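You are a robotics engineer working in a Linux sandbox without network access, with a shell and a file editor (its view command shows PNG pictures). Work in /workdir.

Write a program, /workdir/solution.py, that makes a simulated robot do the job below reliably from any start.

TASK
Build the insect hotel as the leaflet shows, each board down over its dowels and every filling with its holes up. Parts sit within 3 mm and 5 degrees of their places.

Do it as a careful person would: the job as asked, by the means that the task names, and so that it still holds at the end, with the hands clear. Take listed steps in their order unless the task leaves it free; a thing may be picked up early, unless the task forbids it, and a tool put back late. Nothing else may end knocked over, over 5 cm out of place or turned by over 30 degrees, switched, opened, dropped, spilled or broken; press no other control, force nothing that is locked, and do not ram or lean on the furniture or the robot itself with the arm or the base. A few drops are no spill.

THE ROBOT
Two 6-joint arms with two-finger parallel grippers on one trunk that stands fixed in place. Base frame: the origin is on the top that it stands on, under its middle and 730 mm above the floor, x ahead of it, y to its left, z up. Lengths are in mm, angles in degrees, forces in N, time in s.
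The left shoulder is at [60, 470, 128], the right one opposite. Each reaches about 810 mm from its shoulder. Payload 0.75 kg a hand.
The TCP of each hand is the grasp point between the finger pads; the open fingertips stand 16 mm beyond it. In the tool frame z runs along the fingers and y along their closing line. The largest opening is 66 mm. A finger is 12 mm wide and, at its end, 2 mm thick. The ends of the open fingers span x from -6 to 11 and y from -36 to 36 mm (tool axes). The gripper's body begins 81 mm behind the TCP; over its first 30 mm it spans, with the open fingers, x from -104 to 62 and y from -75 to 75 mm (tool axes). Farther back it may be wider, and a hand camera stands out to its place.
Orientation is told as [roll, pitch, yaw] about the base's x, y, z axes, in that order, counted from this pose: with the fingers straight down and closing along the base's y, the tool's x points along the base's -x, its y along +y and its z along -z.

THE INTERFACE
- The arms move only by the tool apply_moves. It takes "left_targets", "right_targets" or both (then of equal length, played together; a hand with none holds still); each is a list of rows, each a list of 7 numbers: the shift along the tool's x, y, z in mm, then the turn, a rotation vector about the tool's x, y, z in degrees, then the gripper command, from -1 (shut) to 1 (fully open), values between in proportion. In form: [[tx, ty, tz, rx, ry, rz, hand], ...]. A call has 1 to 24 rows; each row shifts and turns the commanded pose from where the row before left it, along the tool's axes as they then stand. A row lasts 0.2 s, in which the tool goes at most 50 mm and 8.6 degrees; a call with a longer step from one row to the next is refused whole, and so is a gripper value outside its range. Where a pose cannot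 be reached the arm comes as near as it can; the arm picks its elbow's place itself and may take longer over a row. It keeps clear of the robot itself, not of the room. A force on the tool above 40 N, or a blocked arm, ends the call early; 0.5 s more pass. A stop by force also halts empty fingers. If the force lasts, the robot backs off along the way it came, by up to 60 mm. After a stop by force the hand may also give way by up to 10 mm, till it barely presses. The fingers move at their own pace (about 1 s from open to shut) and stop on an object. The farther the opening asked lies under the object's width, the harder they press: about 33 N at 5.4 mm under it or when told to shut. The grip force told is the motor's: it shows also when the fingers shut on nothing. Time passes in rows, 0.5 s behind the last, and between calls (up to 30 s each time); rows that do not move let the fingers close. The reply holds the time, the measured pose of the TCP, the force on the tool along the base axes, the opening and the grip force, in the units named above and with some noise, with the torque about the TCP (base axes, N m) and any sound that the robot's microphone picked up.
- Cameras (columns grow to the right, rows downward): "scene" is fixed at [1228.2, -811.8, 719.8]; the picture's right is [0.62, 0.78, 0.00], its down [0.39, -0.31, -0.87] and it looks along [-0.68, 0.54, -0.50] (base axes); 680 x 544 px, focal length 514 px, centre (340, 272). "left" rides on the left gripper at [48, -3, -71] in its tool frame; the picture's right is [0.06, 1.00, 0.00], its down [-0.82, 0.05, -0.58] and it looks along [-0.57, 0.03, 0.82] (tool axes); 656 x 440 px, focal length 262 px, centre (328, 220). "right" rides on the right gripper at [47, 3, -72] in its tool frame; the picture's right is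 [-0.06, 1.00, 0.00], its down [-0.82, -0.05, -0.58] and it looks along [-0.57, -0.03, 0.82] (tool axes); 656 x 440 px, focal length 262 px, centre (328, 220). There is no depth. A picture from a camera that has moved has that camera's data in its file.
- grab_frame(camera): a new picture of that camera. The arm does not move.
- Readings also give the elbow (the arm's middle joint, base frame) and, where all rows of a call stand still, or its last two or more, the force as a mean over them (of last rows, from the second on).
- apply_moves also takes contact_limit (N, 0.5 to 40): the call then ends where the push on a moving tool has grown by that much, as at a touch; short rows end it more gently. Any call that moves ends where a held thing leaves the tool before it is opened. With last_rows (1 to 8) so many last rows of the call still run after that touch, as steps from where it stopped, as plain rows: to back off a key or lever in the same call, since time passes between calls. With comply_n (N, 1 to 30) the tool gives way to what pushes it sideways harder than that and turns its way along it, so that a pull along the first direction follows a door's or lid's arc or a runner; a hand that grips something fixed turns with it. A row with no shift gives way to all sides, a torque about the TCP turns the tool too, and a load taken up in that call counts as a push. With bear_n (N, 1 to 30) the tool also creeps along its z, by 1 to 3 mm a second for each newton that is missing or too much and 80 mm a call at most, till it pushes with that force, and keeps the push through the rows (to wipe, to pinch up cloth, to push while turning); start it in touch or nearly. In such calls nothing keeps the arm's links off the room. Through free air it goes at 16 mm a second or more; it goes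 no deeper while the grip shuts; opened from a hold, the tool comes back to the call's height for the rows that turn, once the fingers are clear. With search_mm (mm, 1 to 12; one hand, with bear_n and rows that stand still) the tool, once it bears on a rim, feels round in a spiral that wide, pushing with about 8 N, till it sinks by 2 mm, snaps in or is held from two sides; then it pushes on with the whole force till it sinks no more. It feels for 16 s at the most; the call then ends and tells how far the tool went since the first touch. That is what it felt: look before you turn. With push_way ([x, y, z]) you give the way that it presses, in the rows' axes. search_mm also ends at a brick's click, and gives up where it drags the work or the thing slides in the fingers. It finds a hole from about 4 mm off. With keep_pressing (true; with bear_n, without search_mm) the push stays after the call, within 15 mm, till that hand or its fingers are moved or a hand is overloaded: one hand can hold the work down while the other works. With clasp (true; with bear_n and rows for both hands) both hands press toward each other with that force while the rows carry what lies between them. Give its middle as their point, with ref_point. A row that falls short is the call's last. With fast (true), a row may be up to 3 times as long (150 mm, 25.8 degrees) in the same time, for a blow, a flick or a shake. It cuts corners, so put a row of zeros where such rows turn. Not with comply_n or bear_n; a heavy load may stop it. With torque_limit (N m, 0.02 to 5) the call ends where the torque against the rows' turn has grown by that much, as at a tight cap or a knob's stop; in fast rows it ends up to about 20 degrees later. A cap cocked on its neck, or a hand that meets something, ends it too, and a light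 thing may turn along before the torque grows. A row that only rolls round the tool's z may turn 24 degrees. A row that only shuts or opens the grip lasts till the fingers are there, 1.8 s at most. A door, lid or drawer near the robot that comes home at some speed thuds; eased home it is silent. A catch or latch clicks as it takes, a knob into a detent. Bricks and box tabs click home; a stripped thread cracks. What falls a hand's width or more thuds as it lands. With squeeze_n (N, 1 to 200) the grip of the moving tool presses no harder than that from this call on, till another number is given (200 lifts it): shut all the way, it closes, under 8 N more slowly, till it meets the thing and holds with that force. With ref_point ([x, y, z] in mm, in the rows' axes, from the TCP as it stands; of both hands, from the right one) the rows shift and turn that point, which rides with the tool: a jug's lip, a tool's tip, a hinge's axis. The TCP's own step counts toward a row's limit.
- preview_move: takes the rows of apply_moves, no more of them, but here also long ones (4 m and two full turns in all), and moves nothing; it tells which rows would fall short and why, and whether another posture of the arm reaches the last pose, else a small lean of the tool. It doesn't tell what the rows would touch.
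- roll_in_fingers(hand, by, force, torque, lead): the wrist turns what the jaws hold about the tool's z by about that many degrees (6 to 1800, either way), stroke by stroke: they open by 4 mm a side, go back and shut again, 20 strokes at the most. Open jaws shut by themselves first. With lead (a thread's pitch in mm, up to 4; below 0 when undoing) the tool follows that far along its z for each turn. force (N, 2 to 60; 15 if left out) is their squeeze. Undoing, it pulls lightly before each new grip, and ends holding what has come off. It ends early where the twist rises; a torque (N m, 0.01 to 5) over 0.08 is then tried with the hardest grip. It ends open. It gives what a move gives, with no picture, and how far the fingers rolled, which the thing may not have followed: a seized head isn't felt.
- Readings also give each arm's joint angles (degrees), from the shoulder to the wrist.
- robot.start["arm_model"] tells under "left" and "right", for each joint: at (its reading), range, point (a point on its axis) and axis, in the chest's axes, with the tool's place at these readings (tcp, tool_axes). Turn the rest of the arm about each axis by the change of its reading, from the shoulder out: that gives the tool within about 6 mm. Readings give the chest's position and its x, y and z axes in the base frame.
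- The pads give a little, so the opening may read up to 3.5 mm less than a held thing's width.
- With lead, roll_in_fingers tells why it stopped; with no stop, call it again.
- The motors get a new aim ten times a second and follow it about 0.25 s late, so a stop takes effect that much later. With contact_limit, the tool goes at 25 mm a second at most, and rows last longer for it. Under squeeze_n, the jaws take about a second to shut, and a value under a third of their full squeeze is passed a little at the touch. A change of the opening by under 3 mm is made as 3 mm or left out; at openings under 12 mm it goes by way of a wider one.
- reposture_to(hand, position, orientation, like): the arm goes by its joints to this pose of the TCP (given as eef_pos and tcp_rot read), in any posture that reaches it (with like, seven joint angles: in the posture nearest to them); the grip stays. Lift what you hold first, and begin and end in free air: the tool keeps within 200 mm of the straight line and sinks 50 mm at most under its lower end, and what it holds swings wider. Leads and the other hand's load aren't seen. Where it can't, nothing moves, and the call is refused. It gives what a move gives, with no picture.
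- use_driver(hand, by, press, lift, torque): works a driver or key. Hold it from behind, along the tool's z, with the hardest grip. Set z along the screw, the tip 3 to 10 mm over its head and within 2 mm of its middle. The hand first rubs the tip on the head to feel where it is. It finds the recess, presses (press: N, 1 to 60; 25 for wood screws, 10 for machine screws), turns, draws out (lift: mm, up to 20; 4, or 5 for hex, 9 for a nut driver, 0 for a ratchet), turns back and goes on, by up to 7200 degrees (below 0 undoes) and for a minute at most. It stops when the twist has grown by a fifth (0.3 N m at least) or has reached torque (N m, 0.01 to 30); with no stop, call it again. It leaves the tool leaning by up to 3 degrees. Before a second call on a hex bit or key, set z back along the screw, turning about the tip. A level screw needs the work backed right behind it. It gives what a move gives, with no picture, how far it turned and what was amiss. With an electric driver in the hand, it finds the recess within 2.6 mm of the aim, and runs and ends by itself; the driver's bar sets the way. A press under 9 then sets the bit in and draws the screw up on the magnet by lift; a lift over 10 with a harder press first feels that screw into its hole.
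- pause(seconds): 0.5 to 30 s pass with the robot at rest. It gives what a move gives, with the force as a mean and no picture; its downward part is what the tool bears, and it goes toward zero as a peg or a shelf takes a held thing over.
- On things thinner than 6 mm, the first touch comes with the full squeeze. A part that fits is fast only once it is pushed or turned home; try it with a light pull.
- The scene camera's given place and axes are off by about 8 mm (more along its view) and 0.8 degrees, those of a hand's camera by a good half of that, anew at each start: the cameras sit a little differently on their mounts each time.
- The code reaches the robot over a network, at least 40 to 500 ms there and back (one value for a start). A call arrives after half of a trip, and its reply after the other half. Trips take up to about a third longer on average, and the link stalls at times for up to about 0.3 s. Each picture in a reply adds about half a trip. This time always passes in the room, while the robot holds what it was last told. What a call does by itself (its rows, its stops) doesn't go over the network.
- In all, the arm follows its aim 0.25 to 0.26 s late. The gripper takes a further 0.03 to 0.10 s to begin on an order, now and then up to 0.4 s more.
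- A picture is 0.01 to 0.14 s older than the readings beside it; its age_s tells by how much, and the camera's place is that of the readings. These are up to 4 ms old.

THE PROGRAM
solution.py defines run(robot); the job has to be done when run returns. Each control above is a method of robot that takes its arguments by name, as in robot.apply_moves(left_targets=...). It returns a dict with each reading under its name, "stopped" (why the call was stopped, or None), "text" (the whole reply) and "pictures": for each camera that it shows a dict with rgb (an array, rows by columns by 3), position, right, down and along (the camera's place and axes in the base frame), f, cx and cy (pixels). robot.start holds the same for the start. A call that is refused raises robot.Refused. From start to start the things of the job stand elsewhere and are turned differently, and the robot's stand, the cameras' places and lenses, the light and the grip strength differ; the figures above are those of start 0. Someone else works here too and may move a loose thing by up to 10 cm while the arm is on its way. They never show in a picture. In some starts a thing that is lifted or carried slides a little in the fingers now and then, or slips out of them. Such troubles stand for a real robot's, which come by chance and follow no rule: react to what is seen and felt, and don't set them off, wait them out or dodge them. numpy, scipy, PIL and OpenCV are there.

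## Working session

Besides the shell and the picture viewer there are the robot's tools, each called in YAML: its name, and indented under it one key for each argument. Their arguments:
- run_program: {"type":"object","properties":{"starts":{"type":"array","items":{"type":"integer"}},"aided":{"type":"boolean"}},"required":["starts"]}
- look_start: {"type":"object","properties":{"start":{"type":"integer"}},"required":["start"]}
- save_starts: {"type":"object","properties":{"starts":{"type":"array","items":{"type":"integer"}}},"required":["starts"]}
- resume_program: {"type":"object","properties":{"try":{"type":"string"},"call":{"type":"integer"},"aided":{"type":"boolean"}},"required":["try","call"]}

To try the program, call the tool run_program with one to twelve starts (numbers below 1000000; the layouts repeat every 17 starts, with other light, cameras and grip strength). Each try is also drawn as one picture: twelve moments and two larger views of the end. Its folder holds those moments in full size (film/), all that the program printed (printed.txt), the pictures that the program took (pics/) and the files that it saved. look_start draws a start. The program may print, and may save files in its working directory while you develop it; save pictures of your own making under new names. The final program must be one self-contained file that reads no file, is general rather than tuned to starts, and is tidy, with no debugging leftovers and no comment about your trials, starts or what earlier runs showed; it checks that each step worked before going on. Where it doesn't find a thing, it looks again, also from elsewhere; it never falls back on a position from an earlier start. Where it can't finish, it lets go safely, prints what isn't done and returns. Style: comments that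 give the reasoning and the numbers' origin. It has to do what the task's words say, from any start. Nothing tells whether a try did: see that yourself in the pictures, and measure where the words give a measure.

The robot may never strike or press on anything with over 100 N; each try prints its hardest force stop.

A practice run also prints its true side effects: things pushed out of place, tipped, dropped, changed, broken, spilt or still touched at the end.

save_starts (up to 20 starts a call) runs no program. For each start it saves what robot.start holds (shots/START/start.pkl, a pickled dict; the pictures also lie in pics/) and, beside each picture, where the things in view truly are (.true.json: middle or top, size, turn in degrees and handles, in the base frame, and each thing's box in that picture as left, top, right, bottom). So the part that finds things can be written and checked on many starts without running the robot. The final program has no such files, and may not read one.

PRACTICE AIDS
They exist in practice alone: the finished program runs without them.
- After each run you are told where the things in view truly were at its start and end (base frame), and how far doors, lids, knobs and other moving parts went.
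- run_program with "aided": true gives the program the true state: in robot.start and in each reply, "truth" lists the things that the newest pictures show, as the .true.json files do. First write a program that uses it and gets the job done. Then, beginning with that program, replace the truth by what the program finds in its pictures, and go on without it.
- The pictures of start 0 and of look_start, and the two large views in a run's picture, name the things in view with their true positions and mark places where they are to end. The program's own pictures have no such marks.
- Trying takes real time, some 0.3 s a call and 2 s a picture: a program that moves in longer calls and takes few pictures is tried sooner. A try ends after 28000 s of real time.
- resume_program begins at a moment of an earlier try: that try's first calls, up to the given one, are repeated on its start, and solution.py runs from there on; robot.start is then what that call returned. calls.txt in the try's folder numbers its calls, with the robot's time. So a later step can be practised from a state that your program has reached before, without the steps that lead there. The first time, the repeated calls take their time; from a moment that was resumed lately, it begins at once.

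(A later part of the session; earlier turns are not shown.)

```bash
cd /workdir && cat w/sheet3.py w/sheet2.py w/meas5.py; head -c 1500 runs/051_start539/calls.txt; echo; awk -F'[ :]+' '{print}' runs/051_start539/calls.txt | sed -n '1000,1075p' | cut -c1-220; ls runs/051_start539; ls runs/051_start539/pics | sed -n 440,470p
```

```text
import sys,glob,cv2,numpy as np
d=sys.argv[1];want=sys.argv[2:]
G=[l.split() for l in open(d+'/calls.txt') if 'grab' in l]
P=sorted(glob.glob(d+'/pics/*.png'),key=lambda f:int(f.split('/')[-1].split('_')[0]))[-len(G):]
ims=[]
for g,f in list(zip(G,P)):
    if g[0] in want:
        im=cv2.imread(f)[20:290,178:478].copy();cv2.putText(im,f'{g[0]} {g[1]} {f.split("/")[-1][:-9]}',(3,15),0,.5,(0,255,255),2);ims.append(im)
ims+=[ims[0]*0]*(-len(ims)%5)
cv2.imwrite('/workdir/w/t.png',np.vstack([np.hstack(ims[k:k+5]) for k in range(0,len(ims),5)]))
import sys,glob,cv2,numpy as np
d,t0,t1=sys.argv[1],float(sys.argv[2]),float(sys.argv[3]);step=int(sys.argv[4]) if len(sys.argv)>4 else 1
G=[l.split() for l in open(d+'/calls.txt') if 'grab' in l]
P=sorted(glob.glob(d+'/pics/*.png'),key=lambda f:int(f.split('/')[-1].split('_')[0]))[-len(G):]
ims=[]
for g,f in list(zip(G,P)):
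    if t0<=float(g[1])<=t1:
        im=cv2.imread(f)[40:330,178:478].copy();cv2.putText(im,f'{g[0]} {g[1]} {f.split("/")[-1][:-9]}',(3,15),0,.5,(0,255,255),2);ims.append(im)
ims=ims[::step][:24];ims+=[ims[0]*0]*(-len(ims)%6)
cv2.imwrite('/workdir/w/t.png',np.vstack([np.hstack(ims[k:k+6]) for k in range(0,len(ims),6)]))
exec(open('/workdir/w/lib.py').read())
K=['side','side','cross','cross','divider','divider','ceiling','long roof','short roof','block','block','brick','brick','reeds','reeds']
for line in open(sys.argv[1]):
    s,t=line.split(':');A=np.array([r.split() for r in t.split(';')],float);H=flat(*A[0])@pose((0,-44.8,0))
    def miss(x):
        H=flat(*x);return [min((place(inv(H),np.r_[a[:2],0])[:2]-g[:2,3] for k2,g in GOALS if k2==k),key=norm) for k,a in zip(K,A[1:])]
    x=least_squares(lambda x:np.r_[np.ravel(miss(x)[:9]),2*(place(flat(*x),np.array((0,44.8,0)))[:2]-A[0,:2])],[*H[:2,3],A[0,2]]).x
    yaw=[abs(wrap(a[2]-x[2]-bearing(next(g for k2,g in GOALS if k2==k)[:,0]),90)) for k,a in zip(K[:13],A[1:])]
    print(s,norm(miss(x),axis=1).round(1).tolist(),'yaw',round(max(yaw),1))
1 1.8 s apply_moves
2 5.1 s apply_moves
3 5.5 s grab_frame
4 9.9 s apply_moves
5 12.7 s apply_moves
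6 16.1 s apply_moves
7 16.7 s grab_frame
8 21.0 s apply_moves
9 21.6 s grab_frame
10 31.4 s apply_moves
11 31.9 s grab_frame
12 34.4 s apply_moves
13 34.9 s grab_frame
14 39.0 s apply_moves
15 39.4 s grab_frame
16 43.9 s apply_moves
17 44.5 s grab_frame
18 47.1 s apply_moves
19 47.5 s grab_frame
20 53.2 s apply_moves
21 57.9 s apply_moves
22 58.3 s grab_frame
23 61.1 s apply_moves
24 61.5 s grab_frame
25 66.3 s apply_moves
26 66.8 s grab_frame
27 70.4 s apply_moves
28 70.9 s grab_frame
29 73.5 s apply_moves
30 74.0 s grab_frame
31 78.5 s apply_moves
32 79.0 s grab_frame
33 84.5 s apply_moves
34 84.9 s grab_frame
35 88.2 s apply_moves
36 88.7 s grab_frame
37 91.9 s apply_moves
38 92.3 s grab_frame
39 96.7 s apply_moves
40 97.2 s grab_frame
41 109.0 s apply_moves
42 112.0 s apply_moves
43 112.5 s grab_frame
44 115.7 s apply_moves
45 116.2 s grab_frame
46 119.6 s apply_moves
47 120.0 s grab_frame
48 124.5 s apply_moves
49 124.9 s grab_frame
50 137.8 s apply_moves
51 143.2 s apply_moves
52 143.6 s grab_frame
53 145.9 s apply_moves
54 146.4 s grab_frame
55 149.1 s apply_moves
56 151.5 s apply_moves
57 153.8 s apply_moves
58 155.8 s apply_moves
59 157.2 s apply_moves
60 159.9 s apply_moves
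61 165.8 s apply_moves
62 167.0 s apply_moves
63 167.4 s grab_frame
64 169.6 s apply_moves
65 172.2 s apply_moves
66 172.6 s grab_frame
67 175.3 s apply_moves
68 177.7 s apply_moves
69 180.0 s appl
1000 2125.6 s apply_moves
1001 2127.2 s apply_moves
1002 2131.3 s apply_moves
1003 2131.7 s grab_frame
1004 2135.6 s apply_moves
1005 2137.6 s apply_moves
1006 2138.1 s grab_frame
1007 2141.2 s apply_moves
1008 2143.6 s apply_moves
1009 2146.0 s apply_moves
1010 2147.6 s apply_moves
1011 2149.1 s apply_moves
1012 2153.0 s apply_moves
1013 2153.5 s grab_frame
1014 2156.9 s apply_moves
1015 2158.9 s apply_moves
1016 2159.3 s grab_frame
1017 2162.3 s apply_moves
1018 2164.6 s apply_moves
1019 2167.1 s apply_moves
1020 2168.7 s apply_moves
1021 2170.3 s apply_moves
1022 2174.2 s apply_moves
1023 2174.8 s grab_frame
1024 2176.5 s apply_moves
1025 2177.7 s apply_moves
1026 2179.4 s apply_moves
1027 2181.1 s apply_moves
1028 2184.5 s apply_moves
1029 2184.9 s grab_frame
1030 2187.5 s apply_moves
1031 2189.9 s apply_moves
1032 2192.3 s apply_moves
1033 2193.8 s apply_moves
1034 2195.4 s apply_moves
1035 2197.0 s apply_moves
1036 2198.5 s apply_moves
1037 2200.1 s apply_moves
1038 2201.3 s apply_moves
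1039 2202.6 s apply_moves
1040 2205.2 s apply_moves
1041 2209.0 s apply_moves
1042 2209.4 s grab_frame
1043 2217.1 s apply_moves
1044 2217.6 s grab_frame
1045 2219.9 s apply_moves
1046 2220.4 s grab_frame
1047 2223.1 s apply_moves
1048 2225.5 s apply_moves
1049 2227.8 s apply_moves
1050 2229.8 s apply_moves
1051 2231.6 s apply_moves
1052 2234.4 s apply_moves
1053 2238.6 s apply_moves
1054 2239.0 s grab_frame
1055 2241.4 s apply_moves
1056 2243.4 s apply_moves
1057 2243.9 s grab_frame
1058 2246.9 s apply_moves
1059 2249.2 s apply_moves
1060 2251.6 s apply_moves
1061 2253.2 s apply_moves
1062 2254.8 s apply_moves
1063 2258.8 s apply_moves
1064 2259.2 s grab_frame
1065 2262.8 s apply_moves
1066 2264.8 s apply_moves
1067 2265.2 s grab_frame
1068 2268.2 s apply_moves
1069 2270.6 s apply_moves
1070 2272.2 s apply_moves
1071 2276.1 s apply_moves
1072 2276.6 s grab_frame
1073 2279.9 s apply_moves
1074 2281.9 s apply_moves
1075 2282.3 s grab_frame
calls.txt
film
film.png
pics
printed.txt
solution.py
1852_left.png
1858_left.json
1858_left.png
1861_left.json
1861_left.png
1868_left.json
1868_left.png
1871_left.json
1871_left.png
1877_left.json
1877_left.png
187_right.json
187_right.png
1884_left.json
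1884_left.png
1897_left.json
1897_left.png
1900_left.json
1900_left.png
1902_left.json
1902_left.png
1912_left.json
1912_left.png
1915_left.json
1915_left.png
191_right.json
191_right.png
1922_left.json
1922_left.png
1926_left.json
1926_left.png
```

```bash
cd /workdir && export OMP_NUM_THREADS=1 OPENBLAS_NUM_THREADS=1 && cat > w/end051.txt <<'E'
528:400 -63 116;475 -99 26;417 19 26;499 -13 116;440 -42 117;470 -28 27;410 -57 27;381 -72 116;358 -129 -18;324 -49 71;485 -58 116;395 -28 26;413 -92 116;437 -81 116;438 8 0;474 -5 0
533:463 25 42;547 31 133;449 -57 -48;538 -57 42;494 -9 43;472 16 132;516 -33 133;449 41 42;388 46 87;456 102 -3;495 39 -138;491 -56 132;438 5 -138;455 -15 42;522 -9 0;560 -12 0
536:469 -14 125;548 -40 35;474 69 35;560 49 124;506 12 125;478 -7 -145;533 30 -146;451 -26 125;437 -86 170;392 -11 80;553 3 -145;459 20 -55;508 -28 -55;487 -43 125;534 54 0;511 38 0
537:501 -20 117;517 62 -153;576 -57 27;600 29 116;541 0 117;511 -15 -153;571 15 -153;482 -30 117;460 -88 162;424 -7 71;586 -16 117;496 15 27;538 -39 -63;514 -51 -63;551 26 0;539 51 0
539:444 26 112;516 -16 22;466 106 22;547 68 112;485 43 112;455 30 -158;516 55 -158;424 18 112;398 -38 157;369 45 67;529 26 -68;442 61 -68;473 1 112;473 1 112;613 400 0;681 56 0
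540:307 -2 49;389 13 -41;302 -86 139;391 -76 49;341 -32 49;366 -54 139;316 -10 139;291 12 49;230 10 94;291 73 -176;337 16 139;344 -80 49;285 -26 49;304 -43 49;387 -10 0;406 -29 0
542:419 80 47;411 -3 137;502 94 137;500 5 47;452 50 47;476 27 136;427 73 137;403 95 47;342 96 92;405 157 2;452 3 -43;450 97 -43;415 39 47;395 56 47;497 71 0;517 51 0
543:423 -56 116;498 -93 26;441 26 -154;523 -8 -64;464 -36 116;494 -22 25;434 -51 26;404 -65 116;381 -123 -19;347 -41 71;419 -21 26;509 -52 -154;459 -75 -64;436 -87 -64;474 -9 0;463 15 0
544:440 33 115;514 -6 25;458 114 -155;540 80 115;481 52 115;451 38 -155;511 66 -155;421 24 115;397 -33 160;364 48 70;525 35 115;437 68 -65;476 14 -65;452 3 -65;504 113 0;491 77 0
545:401 -67 111;472 -110 21;424 13 21;504 -27 111;442 -50 112;411 -63 22;473 -39 22;381 -75 111;353 -130 -24;326 -47 66;486 -70 111;399 -32 21;411 -98 111;435 -88 111;446 0 0;479 -16 0
E
(python3 w/meas5.py w/end051.txt > w/m051.txt 2>&1 &) ; python3 w/sheet2.py runs/051_start539 1880 2190 2 && cp w/t.png w/t1.png; python3 w/sheet2.py runs/051_start541 1130 1400 2 && cp w/t.png w/t2.png; grep -n "^SIZES" -B3 -A45 src/35_parts.py; sleep 4; cat w/m051.txt
```

```text
44-    return [(x, y, z) for x in xs for y in ys]
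45-
46-
47:SIZES = {kind: np.array([length, THICK, height]) for kind, (length, height, _) in BOARDS.items()}
48:SIZES.update(block=np.array([53.0, 53, 50]), brick=np.array([53.0, 26, 50]),
49-             reeds=np.array([26.0, 26, 50]), log=np.array([57.0, 57, 50]))
50-ROUND = ('reeds', 'log')
51-HOLE_PITCH = dict(reeds=8.1, log=15.0)
52-SHAPES = {kind: Shape([prism(rectangle(length, THICK), 0, height, paint, step=3)],
53-                      holes=np.c_[dowels(kind, np.eye(4)), [0, 0]])
54-          for kind, (length, height, paint) in BOARDS.items()}
55-SHAPES.update(
56-    block=Shape([prism(rectangle(53, 53), 0, 50, 'block', step=3)], holes=grid((-16.5, 0, 16.5), (-16.5, 0, 16.5), 50)),
57-    brick=Shape([prism(rectangle(53, 26), 0, 50, 'brick', step=3)], holes=grid((-18.2, -6.1, 6.1, 18.2), (-5.5, 5.5), 50)),
58-    reeds=Shape([prism(circle(13, 20), 0, 50, 'sleeve', top='cane', step=3)]),
59-    # The log's bark is 2 mm thick, so its bright top is a little smaller than the log.
60-    log=Shape([Solid([(*p, z) for r, z in ((28.5, 0.7), (28.5, 47.5), (26.3, 50)) for p in circle(r, 32)],
61-                     'bark', 'grain', 3.5)], holes=[(0, 0, 50)]))
62-
63-
64-def drilled(kind, radii):
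65-    """A filling with the rims of its holes, which show from near by."""
66-    shape = SHAPES[kind]
67-    holes = [50 * Z] if kind in ROUND else shape.holes
68-    return Shape(shape.solids, [(hole + radius * np.r_[way, 0], np.cross(Z, np.r_[way, 0]), Z, (0.05, 0.1, -0.4))
69-                                for hole, radius in zip(holes, radii) for way in circle(1, 8)], shape.holes)
70-
71-
72-def shaded(kind):
73-    """A board in the fingers: the hand's shade makes its top darker than its sides.
74-
75-    Its short edges tell how it has swung, so they get as many marks as the long ones.
76-    """
77-    length, height, paint = BOARDS[kind]
78-    solid = prism(rectangle(length, THICK), 0, height, paint, step=5, least=10)
79-    solid.tints = solid.tints - np.outer(solid.planes[:, 2] > 0.5, 0.18 * Z)
80-    return Shape([solid])
81-
82-
83-DRILLED = dict(block=drilled('block', [3, 4, 3, 4, 4, 4, 3, 4, 3]), brick=drilled('brick', [2.7] * 8),
84-               reeds=drilled('reeds', [3]), log=drilled('log', [3.7]))
85-IN_HAND = {kind: shaded(kind) for kind in BOARDS} | DRILLED
86-# In its cell the outline of a block or brick is not to be told from the rims of the walls, but its holes are.
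87-BUILT_IN = SHAPES | DRILLED | {kind: Shape([], DRILLED[kind].drawn) for kind in ('block', 'brick')}
88-
89-
90-def moved(solid, T):
91-    copy = Solid.__new__(Solid)
92-    copy.points, copy.centre = place(T, solid.points), place(T, solid.centre)
93-    copy.radius, copy.tints = solid.radius, solid.tints
528 [0.2, 0.7, 0.5, 0.7, 0.2, 0.7, 0.1, 0.8, 0.6, 0.7, 1.0, 0.9, 0.4, 1.0, 0.9] yaw 0.7
533 [0.7, 0.3, 0.3, 0.7, 0.5, 0.2, 0.6, 0.6, 0.3, 1.2, 1.0, 1.1, 1.6, 1.1, 0.8] yaw 0.8
536 [0.3, 0.5, 0.5, 0.6, 0.7, 0.1, 0.4, 0.2, 0.8, 1.3, 1.0, 1.2, 1.3, 0.8, 0.5] yaw 0.6
537 [0.5, 0.5, 0.4, 0.2, 0.5, 0.6, 0.3, 0.6, 0.4, 1.3, 0.9, 0.7, 0.6, 1.3, 1.6] yaw 0.6
539 [0.0, 0.2, 0.4, 0.5, 0.4, 0.3, 0.4, 0.3, 0.4, 1.3, 0.5, 8.0, 8.0, 313.6, 161.4] yaw 0.2
540 [0.6, 0.4, 0.6, 0.1, 0.3, 0.3, 0.6, 0.8, 0.6, 1.7, 1.4, 0.8, 1.1, 0.7, 1.3] yaw 0.3
542 [0.5, 0.8, 0.3, 0.3, 0.2, 1.0, 0.6, 0.5, 0.2, 1.4, 0.6, 0.0, 1.4, 1.0, 1.1] yaw 0.9
543 [0.4, 0.6, 0.3, 0.5, 0.6, 0.3, 0.2, 0.5, 0.3, 0.7, 1.3, 1.5, 0.7, 1.8, 2.1] yaw 0.7
544 [0.7, 0.3, 0.5, 0.3, 0.2, 0.4, 0.1, 0.3, 0.3, 1.1, 0.3, 1.0, 0.9, 1.1, 1.2] yaw 0.1
545 [0.1, 0.1, 0.2, 0.9, 0.7, 0.3, 0.3, 0.4, 0.5, 1.0, 0.7, 0.4, 1.4, 2.3, 0.4] yaw 0.7
```

View /workdir/w/t1.png

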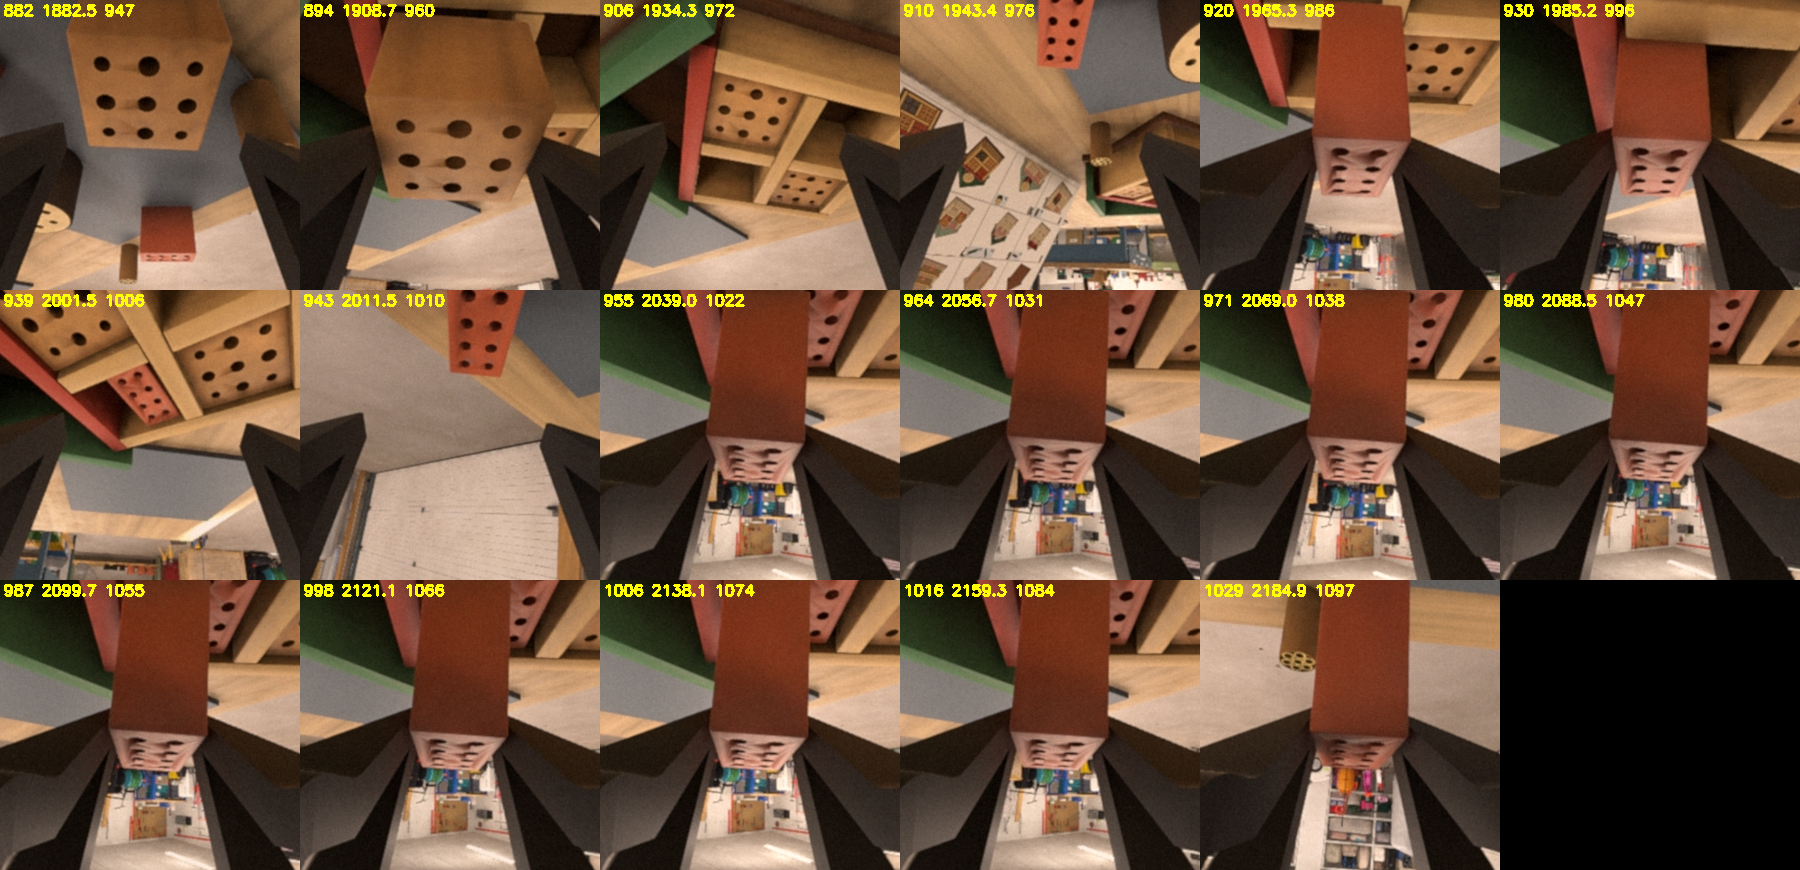

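View /workdir/w/t2.png

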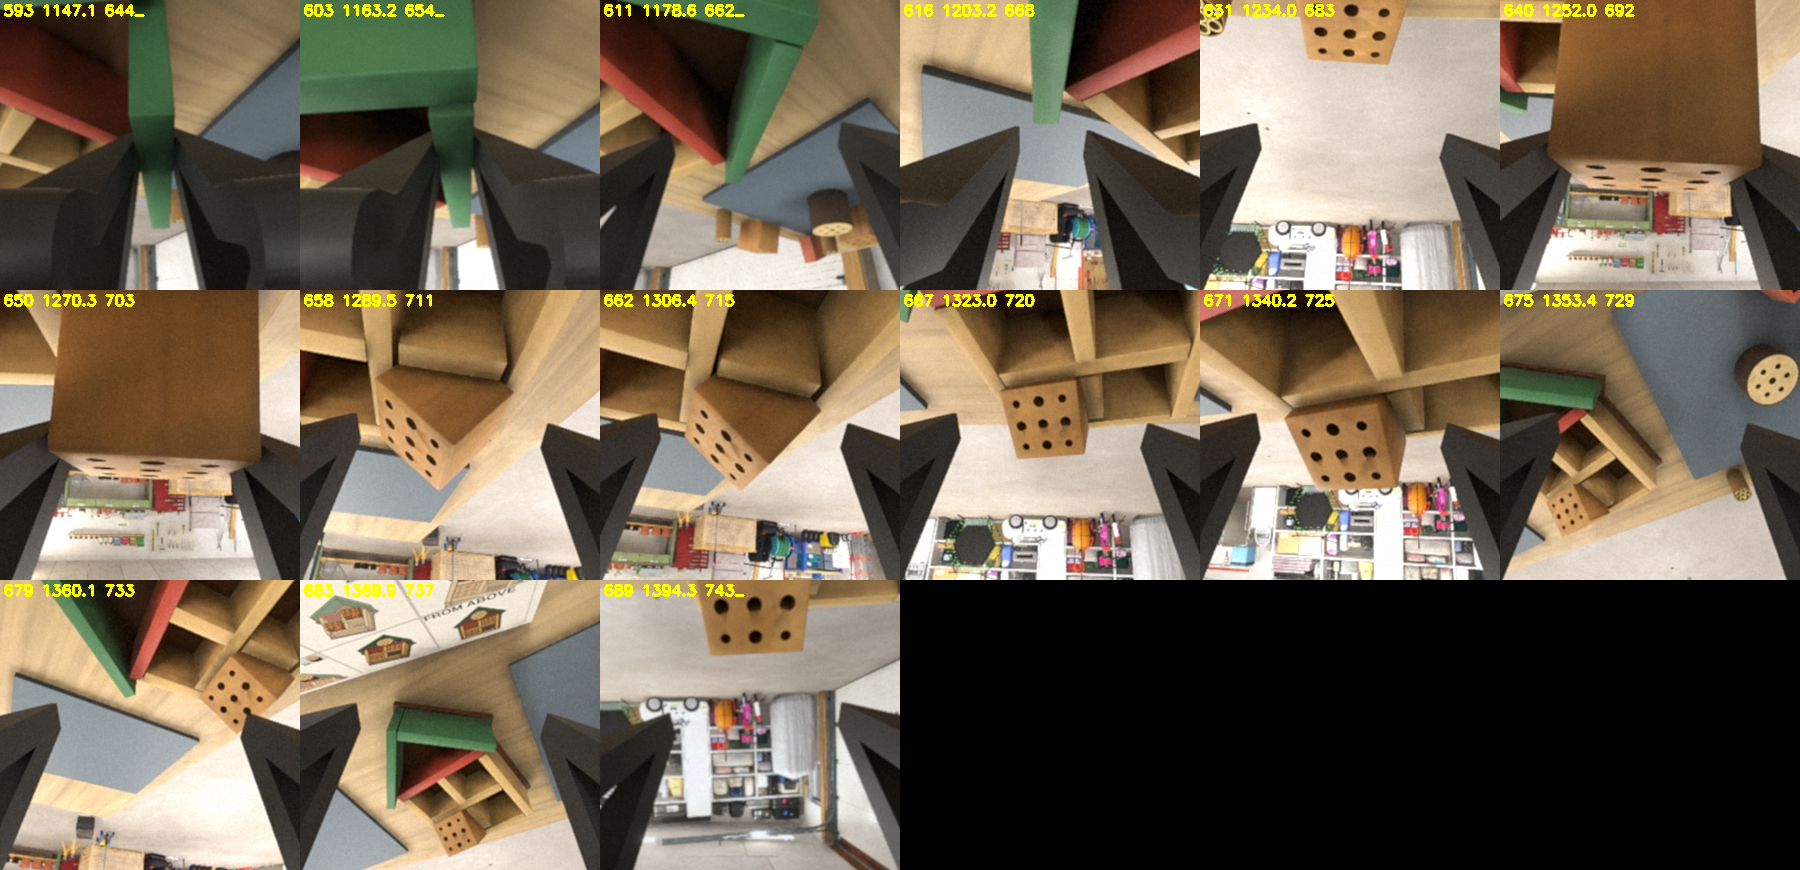

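```bash
cd /workdir && cat w/ed.py w/lib.py w/mall.sh | head -60; sed -n 1,48p src/60_job.py; grep -n "clock" src/*.py; grep -n "def read\|def update\|def note\|def look" -A14 src/20_arm.py src/50_move.py | head -70; grep -n "^class View" -A22 src/30_vision.py; f=$(grep -o "w/[a-z0-9_]*\.py" w/mall.sh | head -1); cat $f | head -90; ls runs/051_start539/pics | grep -E "^100[0-9]_"; cat runs/051_start539/pics/1006_left.json
```

```text
def sub(f,a,b):
    f='/workdir/src/'+{'J':'60_job','P':'55_plan','M':'50_move','F':'40_find','V':'30_vision','K':'35_parts','A':'20_arm','G':'10_geom'}.get(f,f)+'.py'
    s=open(f).read();assert s.count(a)==1,(f,s.count(a),a);open(f,'w').write(s.replace(a,b))
def between(f,a,b,new):
    f='/workdir/src/'+{'J':'60_job','P':'55_plan','M':'50_move','F':'40_find','V':'30_vision','K':'35_parts','A':'20_arm','G':'10_geom'}.get(f,f)+'.py'
    s=open(f).read();assert s.count(a)==1,(f,s.count(a),a);i=s.index(a);j=s.index(b,i+1) if b else len(s);open(f,'w').write(s[:i]+new+s[j:])
import sys,pickle,glob,time; sys.path.insert(0,'/workdir/w')
for f in sorted(glob.glob('/workdir/src/*.py')): exec(compile(open(f).read(),f,'exec'))
import show
np.set_printoptions(suppress=True,precision=2,linewidth=170)
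def overlay(v,things,others=(),gam=1.0):
    im=np.clip(255*(v.rgb/255)**gam,0,255).astype('u1').copy();im[v.hidden>0]//=2
    for t in things:
        P,uv,ac,ch=v.marks(t,[o for o in [*things,*others] if o is not t])
        if len(P):
            d,ok=v.seek(uv,ac,ch,2);ok=ok>.8
            for u,g in zip(uv,ok&(abs(d)<1)): cv2.circle(im,tuple((u*16).round().astype(int)),12,(0,255,0) if g else (255,0,255),-1,cv2.LINE_AA,4)
    return im
import json,os
from PIL import Image
class Spy: pass
def loadck(p):
    import types
    class U(pickle.Unpickler):
        def find_class(s,m,n):
            return globals()[n] if n in globals() and not m.startswith(('numpy','scipy','builtins')) else super().find_class(m,n)
    return U(open(p,'rb')).load()
def runviews(d,job=None):
    S=pickle.load(open(d+'/shots.pk','rb'));P=sorted((f for f in glob.glob(d+'/pics/*.png') if 'scene' not in f and '/000_' not in f),key=lambda f:int(f.split('/')[-1].split('_')[0]))[-len(S):]
    index={r[0]:(r,f) for r,f in zip(S,P)}
    class Lazy(dict):
        def __getitem__(s,n):
            (n,side,q,op,T,mount,bal),f=index[n]
            j=json.load(open(f[:-3]+'json'));pic=dict(rgb=np.array(Image.open(f).convert('RGB')),f=j.get('f',261.7),cx=328,cy=220)
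            if job: a=getattr(job,side);T=a.pose_at(q);mount=a.mount;bal=a.balance
            v=View(pic,T@mount,bal)
            for hull in FINGER_HULLS:
                for p in both_fingers(hull,op): v.hide(place(T,p))
            v.side=side;v.tool=T;v.opening=op;v.q=q;return v
        def items(s): return [(n,s[n]) for n in index]
        def values(s): return [s[n] for n in index]
    return Lazy.fromkeys(index) if False else (lambda d:(d.update(dict.fromkeys(index)),d)[1])(Lazy())
def truth(s):
    L=json.load(open(f'/workdir/shots/{s%17}/pics/000_scene.true.json'));return L if isinstance(L,list) else L['things']
BW={'side':2,'cross':2,'divider':2,'ceiling':1,'long roof':1,'short roof':1};FW=dict(block=2,brick=2,reeds=4,log=1)
def tell(found,s):
    L=truth(s)
    for t in found:
        c=place(t.T,SIZES[t.kind][2]/2*Z);m=min(L,key=lambda l:norm(l['centre']-c));d=c-m['centre']
        print(f"  {t.kind:10s}",c.round(),'tilt',round(np.degrees(np.arccos(t.T[2,2]))),np.round(t.score,2),(m['name'],d.round().tolist(),m['tilt']) if norm(d)<30 else '-')
LAY=[0,1,2,3,4,6,7,8,9,10,11,12,13,14,15,16]
def rundir(s): return f"/workdir/runs/{'014' if s<9 else '015'}_start{s}"
def layout(s): return loadck(sorted(glob.glob(rundir(s)+'/ck*.pk'))[-1])
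def topdown(job,extra=(),sc=0.36):
    im=np.full((int(900*sc),int(1150*sc),3),235,'u1');px=lambda p:(np.c_[575-p[:,1],800-p[:,0]]*sc).round().astype('i4')
    col=lambda t:tuple(int(c) for c in (lambda g:(np.exp(g+t[0]),np.exp(g),np.exp(g-t[1])))(t[2]/0.3))
    for t in [*job.mats,job.leaflet,POST,job.hotel,*job.loose]:
        if t:
          for so in t.shape.solids: h=cv2.convexHull(px(place(t.T,so.points)));cv2.fillConvexPoly(im,h,col(so.tints[np.argmax(so.planes[:,2])]));cv2.polylines(im,[h],True,(0,0,0))
    for P,c in extra: cv2.polylines(im,[px(np.array(P))],True,c)


# ---------------------------------------------------------------------------------------------
# The job
# ---------------------------------------------------------------------------------------------

STUCK = 4000        # a cost beyond that of any drag: half of what a place costs where the work can't go on


class Job:
    def __init__(self, robot):
        self.robot = robot
        self.left, self.right = Arm(robot, 'left'), Arm(robot, 'right')
        self.arm = self.right       # the arm at work; the other one is parked
        self.hotel = self.leaflet = None
        self.mats, self.loose = [], []
        self.places = []            # of the two mats, and where the hotel stood at first
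        self.bench = None           # the corners of what is known to be bench top
        self.built = []             # the parts that are in place, posed in the hotel's frame
        self.todo = list(range(len(GOALS)))
        self.lost = None            # where to look again: a part went missing there, or one was in the way
        self.leaflet_home = None    # set while the leaflet is pushed aside
        self.failures = 0           # of the step at hand
        self.pecks = 0              # how often the part at hand has missed its place
        self.faults = []            # what could not be done

    def scene(self, *without):
        things = [self.hotel, self.leaflet, POST, *self.mats, *self.loose]
        return [thing for thing in things if thing and thing not in without]

    def middle(self):
        return place(self.hotel.T, MIDDLE)

    # --- Getting to know the bench ---

    def high(self, arm, heading, radius=400):
        """A pose above everything on the bench, with the upper arm upright."""
        return tool(SHOULDER[arm.side] * [1, 1, 0] + rot('Z', heading) @ (radius, 0, 315), heading, -4)

    def park(self, arm):
        T = self.high(arm, 15 if arm is self.left else -15, 330)
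        if norm(arm.T[:3, 3] - T[:3, 3]) > 50:
            arm.travel(T, self.scene(), rest=0)

    def use(self, arm):
        self.park(self.left if arm is self.right else self.right)
        self.arm = arm

src/50_move.py:51:    def read(self, reply):
src/50_move.py-52-        # The pose is told ten times as finely as the joint angles, so they are derived from it.
src/50_move.py-53-        R = rot('ZYX', reply[self.side + '_tcp_rot'][::-1]) @ DOWN
src/50_move.py-54-        self.q = joints(self.side, pose(reply[self.side + '_eef_pos'], R))
src/50_move.py-55-        self.opening = reply[self.side + '_opening']
src/50_move.py-56-        self.force = np.array(reply[self.side + '_ft_force'])
src/50_move.py-57-
src/50_move.py-58-    # --- What the arm can do ---
src/50_move.py-59-
src/50_move.py-60-    def pose_at(self, q):
src/50_move.py-61-        return limb(self.side, q + self.offsets)[2]
src/50_move.py-62-
src/50_move.py-63-    def joints_for(self, T):
src/50_move.py-64-        return joints(self.side, T) - self.offsets
src/50_move.py-65-
--
src/50_move.py:274:    def look(self):
src/50_move.py-275-        return self.view(*self.snap())
src/50_move.py-276-
src/50_move.py-277-    def vantage(self, target, distance, things, swing=0, tilt=0, spin=0):
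src/50_move.py-278-        """The pose nearest to the wish from which the target shows just above the fingertips."""
src/50_move.py-279-        wishes = itertools.product((0, 8, 16, 24, 32, 40), (1, 0.6, 0.2), (1, 1.25, 1.6, 2))
src/50_move.py-280-        for more, part, times in sorted(wishes, key=lambda w: w[0] + 30 * (1 - w[1]) + 60 * (w[2] - 1)):
src/50_move.py-281-            R = rot('ZYZ', (self.heading(target) + part * swing, 180 - tilt - more, spin))
src/50_move.py-282-            T = pose(target - R @ place(self.mount, times * distance * unit((0, -0.25, 1))), R)
src/50_move.py-283-            if self.reaches(T, -4) and self.clearance(self.joints_for(T), things, load=True) > 25:
src/50_move.py-284-                return T
src/50_move.py-285-        return None
119:class View:
120-    """A picture with the true place of its camera and the part of it that the fingers hide."""
121-
122-    def __init__(self, picture, T, balance=np.zeros(3)):
123-        self.rgb = unclipped(picture['rgb'], balance)
124-        self.f, self.c = picture['f'], np.array([picture['cx'], picture['cy']]) - 0.5
125-        self.T, self.balance = T, balance
126-        self.hidden = np.zeros(self.rgb.shape[:2], np.uint8)
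127-        self.tints = tint(cv2.blur(self.rgb, (3, 3))) - np.float32(balance)
128-        # Beyond the bench's edge, things stand against the pale floor and not against wood.
129-        pale = (unlike(self.tints, 'card') < 2.6) & (self.tints[..., 2] > PAINT['bench'][2] - 0.15)
130-        self.pale = cv2.dilate(cv2.erode(np.float32(pale), np.ones((3, 3))), np.ones((11, 11)))
131-
132-    def hide(self, points):
133-        uv = np.clip(self.project(points)[0], -5000, 5000)
134-        outline = cv2.convexHull(uv.round().astype(np.int32))
135-        cv2.fillConvexPoly(self.hidden, outline, 1)
136-        cv2.polylines(self.hidden, [outline], True, 1, 7)
137-
138-    def project(self, points):
139-        q = place(inv(self.T), points)
140-        return self.c + self.f * q[..., :2] / np.maximum(q[..., 2:], 1.0), q[..., 2]
141-
# offline planning mock
exec(open('/workdir/w/lib.py').read())
def fresh(s):
    job=layout(s);job.arm=job.right;job.lost=job.leaflet_home=None;job.failures=0;job.todo=list(range(18));job.leaflet.shape=LEAFLET;job.leaflet.T=flat(*job.leaflet.T[:2,3],bearing(job.leaflet.T[:,0]));job.hotel.shape=BARE
    V=runviews(rundir(s),job);job.mats=[find_mat([V[n] for n in V if job.n[k]<n<=job.n[k+1]],job.places[k],(RACK,TRAY)[k]) for k in (0,1)]
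    job.loose=[t for t in job.loose if t.kind not in BOARDS or t.T[2,2]>.9]
    for t in job.loose:
        t.shape=SHAPES[t.kind]
        if t.T[2,2]<-.9: t.T=t.T@pose(50*Z,rot('X',180))
    if job.missing(['cross']):
        roof=[t for t in job.loose if t.kind=='short roof'][0];job.loose.append(Thing(SHAPES['cross'],shifted(roof.T,42*roof.T[:3,1]*np.sign(roof.T[0,1])),'cross'))
    if job.missing(['side']):
        roof=[t for t in job.loose if t.kind=='long roof'][0];job.loose.append(Thing(SHAPES['side'],shifted(roof.T,-42*roof.T[:3,1]*np.sign(roof.T[0,1])),'side'))
    job.places.append(job.middle());job.measure_bench()
    return job
class Stop(Exception): pass
def mock(s):
    job=fresh(s);out=[];extra=[];t0=time.time();im0=job.hotel.T.copy(),job.leaflet.T.copy();loose0=[Thing(t.shape,t.T,t.kind) for t in job.loose]
    def seize(arm,thing,grip,width):
        import inspect;L=inspect.currentframe().f_back.f_locals;path=L['path'][:L['length']];thing.T=path[-1]
        out.append(f"<{thing.kind[0].upper()}{arm.side[0]} {L['length']}/{len(L['path'])} t{np.degrees(np.arccos(-grip[2,2])):.0f} w{width:.0f}>")
        extra.append((place(thing.T,np.pad(BASE_OUTLINE if thing is job.hotel else FOOTPRINT,((0,0),(0,1)))),(255,0,0) if len(job.built)<9 else (0,140,0)));raise Stop(L['length']==len(L['path']))
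    job.seize=seize;drag=job.drag
    def d(*a):
        try: drag(*a)
        except Stop as e: return e.args[0]
    job.drag=d
    def take(arm,part,g,k):
        job.loose.remove(part);job.p=part;G=GRIPS[part.kind];out.append(f"{part.kind[:2]}{np.degrees(np.arccos(-(part.T@G.T[g])[2,2])):.0f}"+(f"/{SKEWS[k]}" if k else ''))
    def insert(arm,goal): job.p.T=goal;job.built.append(job.p);job.todo.pop(0);job.hotel.shape=hotel_shape(job.built)
    def set_down(arm,T): job.p.T=T;job.loose.append(job.p);out[-1]+='~'
    def find(kind): job.p=Thing(SHAPES[kind],None,kind);insert(None,GOALS[job.todo[0]][1]);out.append('(none)');raise Stop()
    job.take,job.insert,job.set_down,job.find=take,insert,set_down,find
    stage=-1
    try:
      for _ in range(40):
        n=len(job.built)
        if n==len(GOALS): break
        try:
            if n in (0,1,9) and stage<n:
                stage=n
                while n==9 and not job.clear_leaflet(): pass
                while not job.bring_hotel(): pass
            job.advance()
        except Stop: pass
        except Trouble as e:
            out.append('!!'+str(e));k=GOALS[n][0];job.p=[t for t in job.loose if t.kind==k][0];job.loose.remove(job.p);insert(None,GOALS[n][1])
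      while not job.return_leaflet(): pass
    except Trouble as e: out.append('!!'+str(e))
    print(s,round(time.time()-t0),' '.join(out),flush=True)
    job.hotel.T,job.leaflet.T=im0;job.hotel.shape=BARE;job.loose=loose0
    cv2.imwrite(f'/tmp/m{s}.png',topdown(job,extra+[(job.bench[[0,1,3,2]],(200,0,200))])[...,::-1])
if __name__=='__main__':
    for s in map(int,sys.argv[1:]): mock(s)
1004_left.json
1004_left.png
1006_left.json
1006_left.png
1008_left.json
1008_left.png
{"position": [490.3, 79.1, 177.9], "right": [0.9846, 0.1716, 0.0333], "down": [0.0528, -0.4735, 0.8793], "along": [0.1666, -0.864, -0.4752], "f": 261.7, "cx": 328.0, "cy": 220.0, "age_s": 0.027}
```

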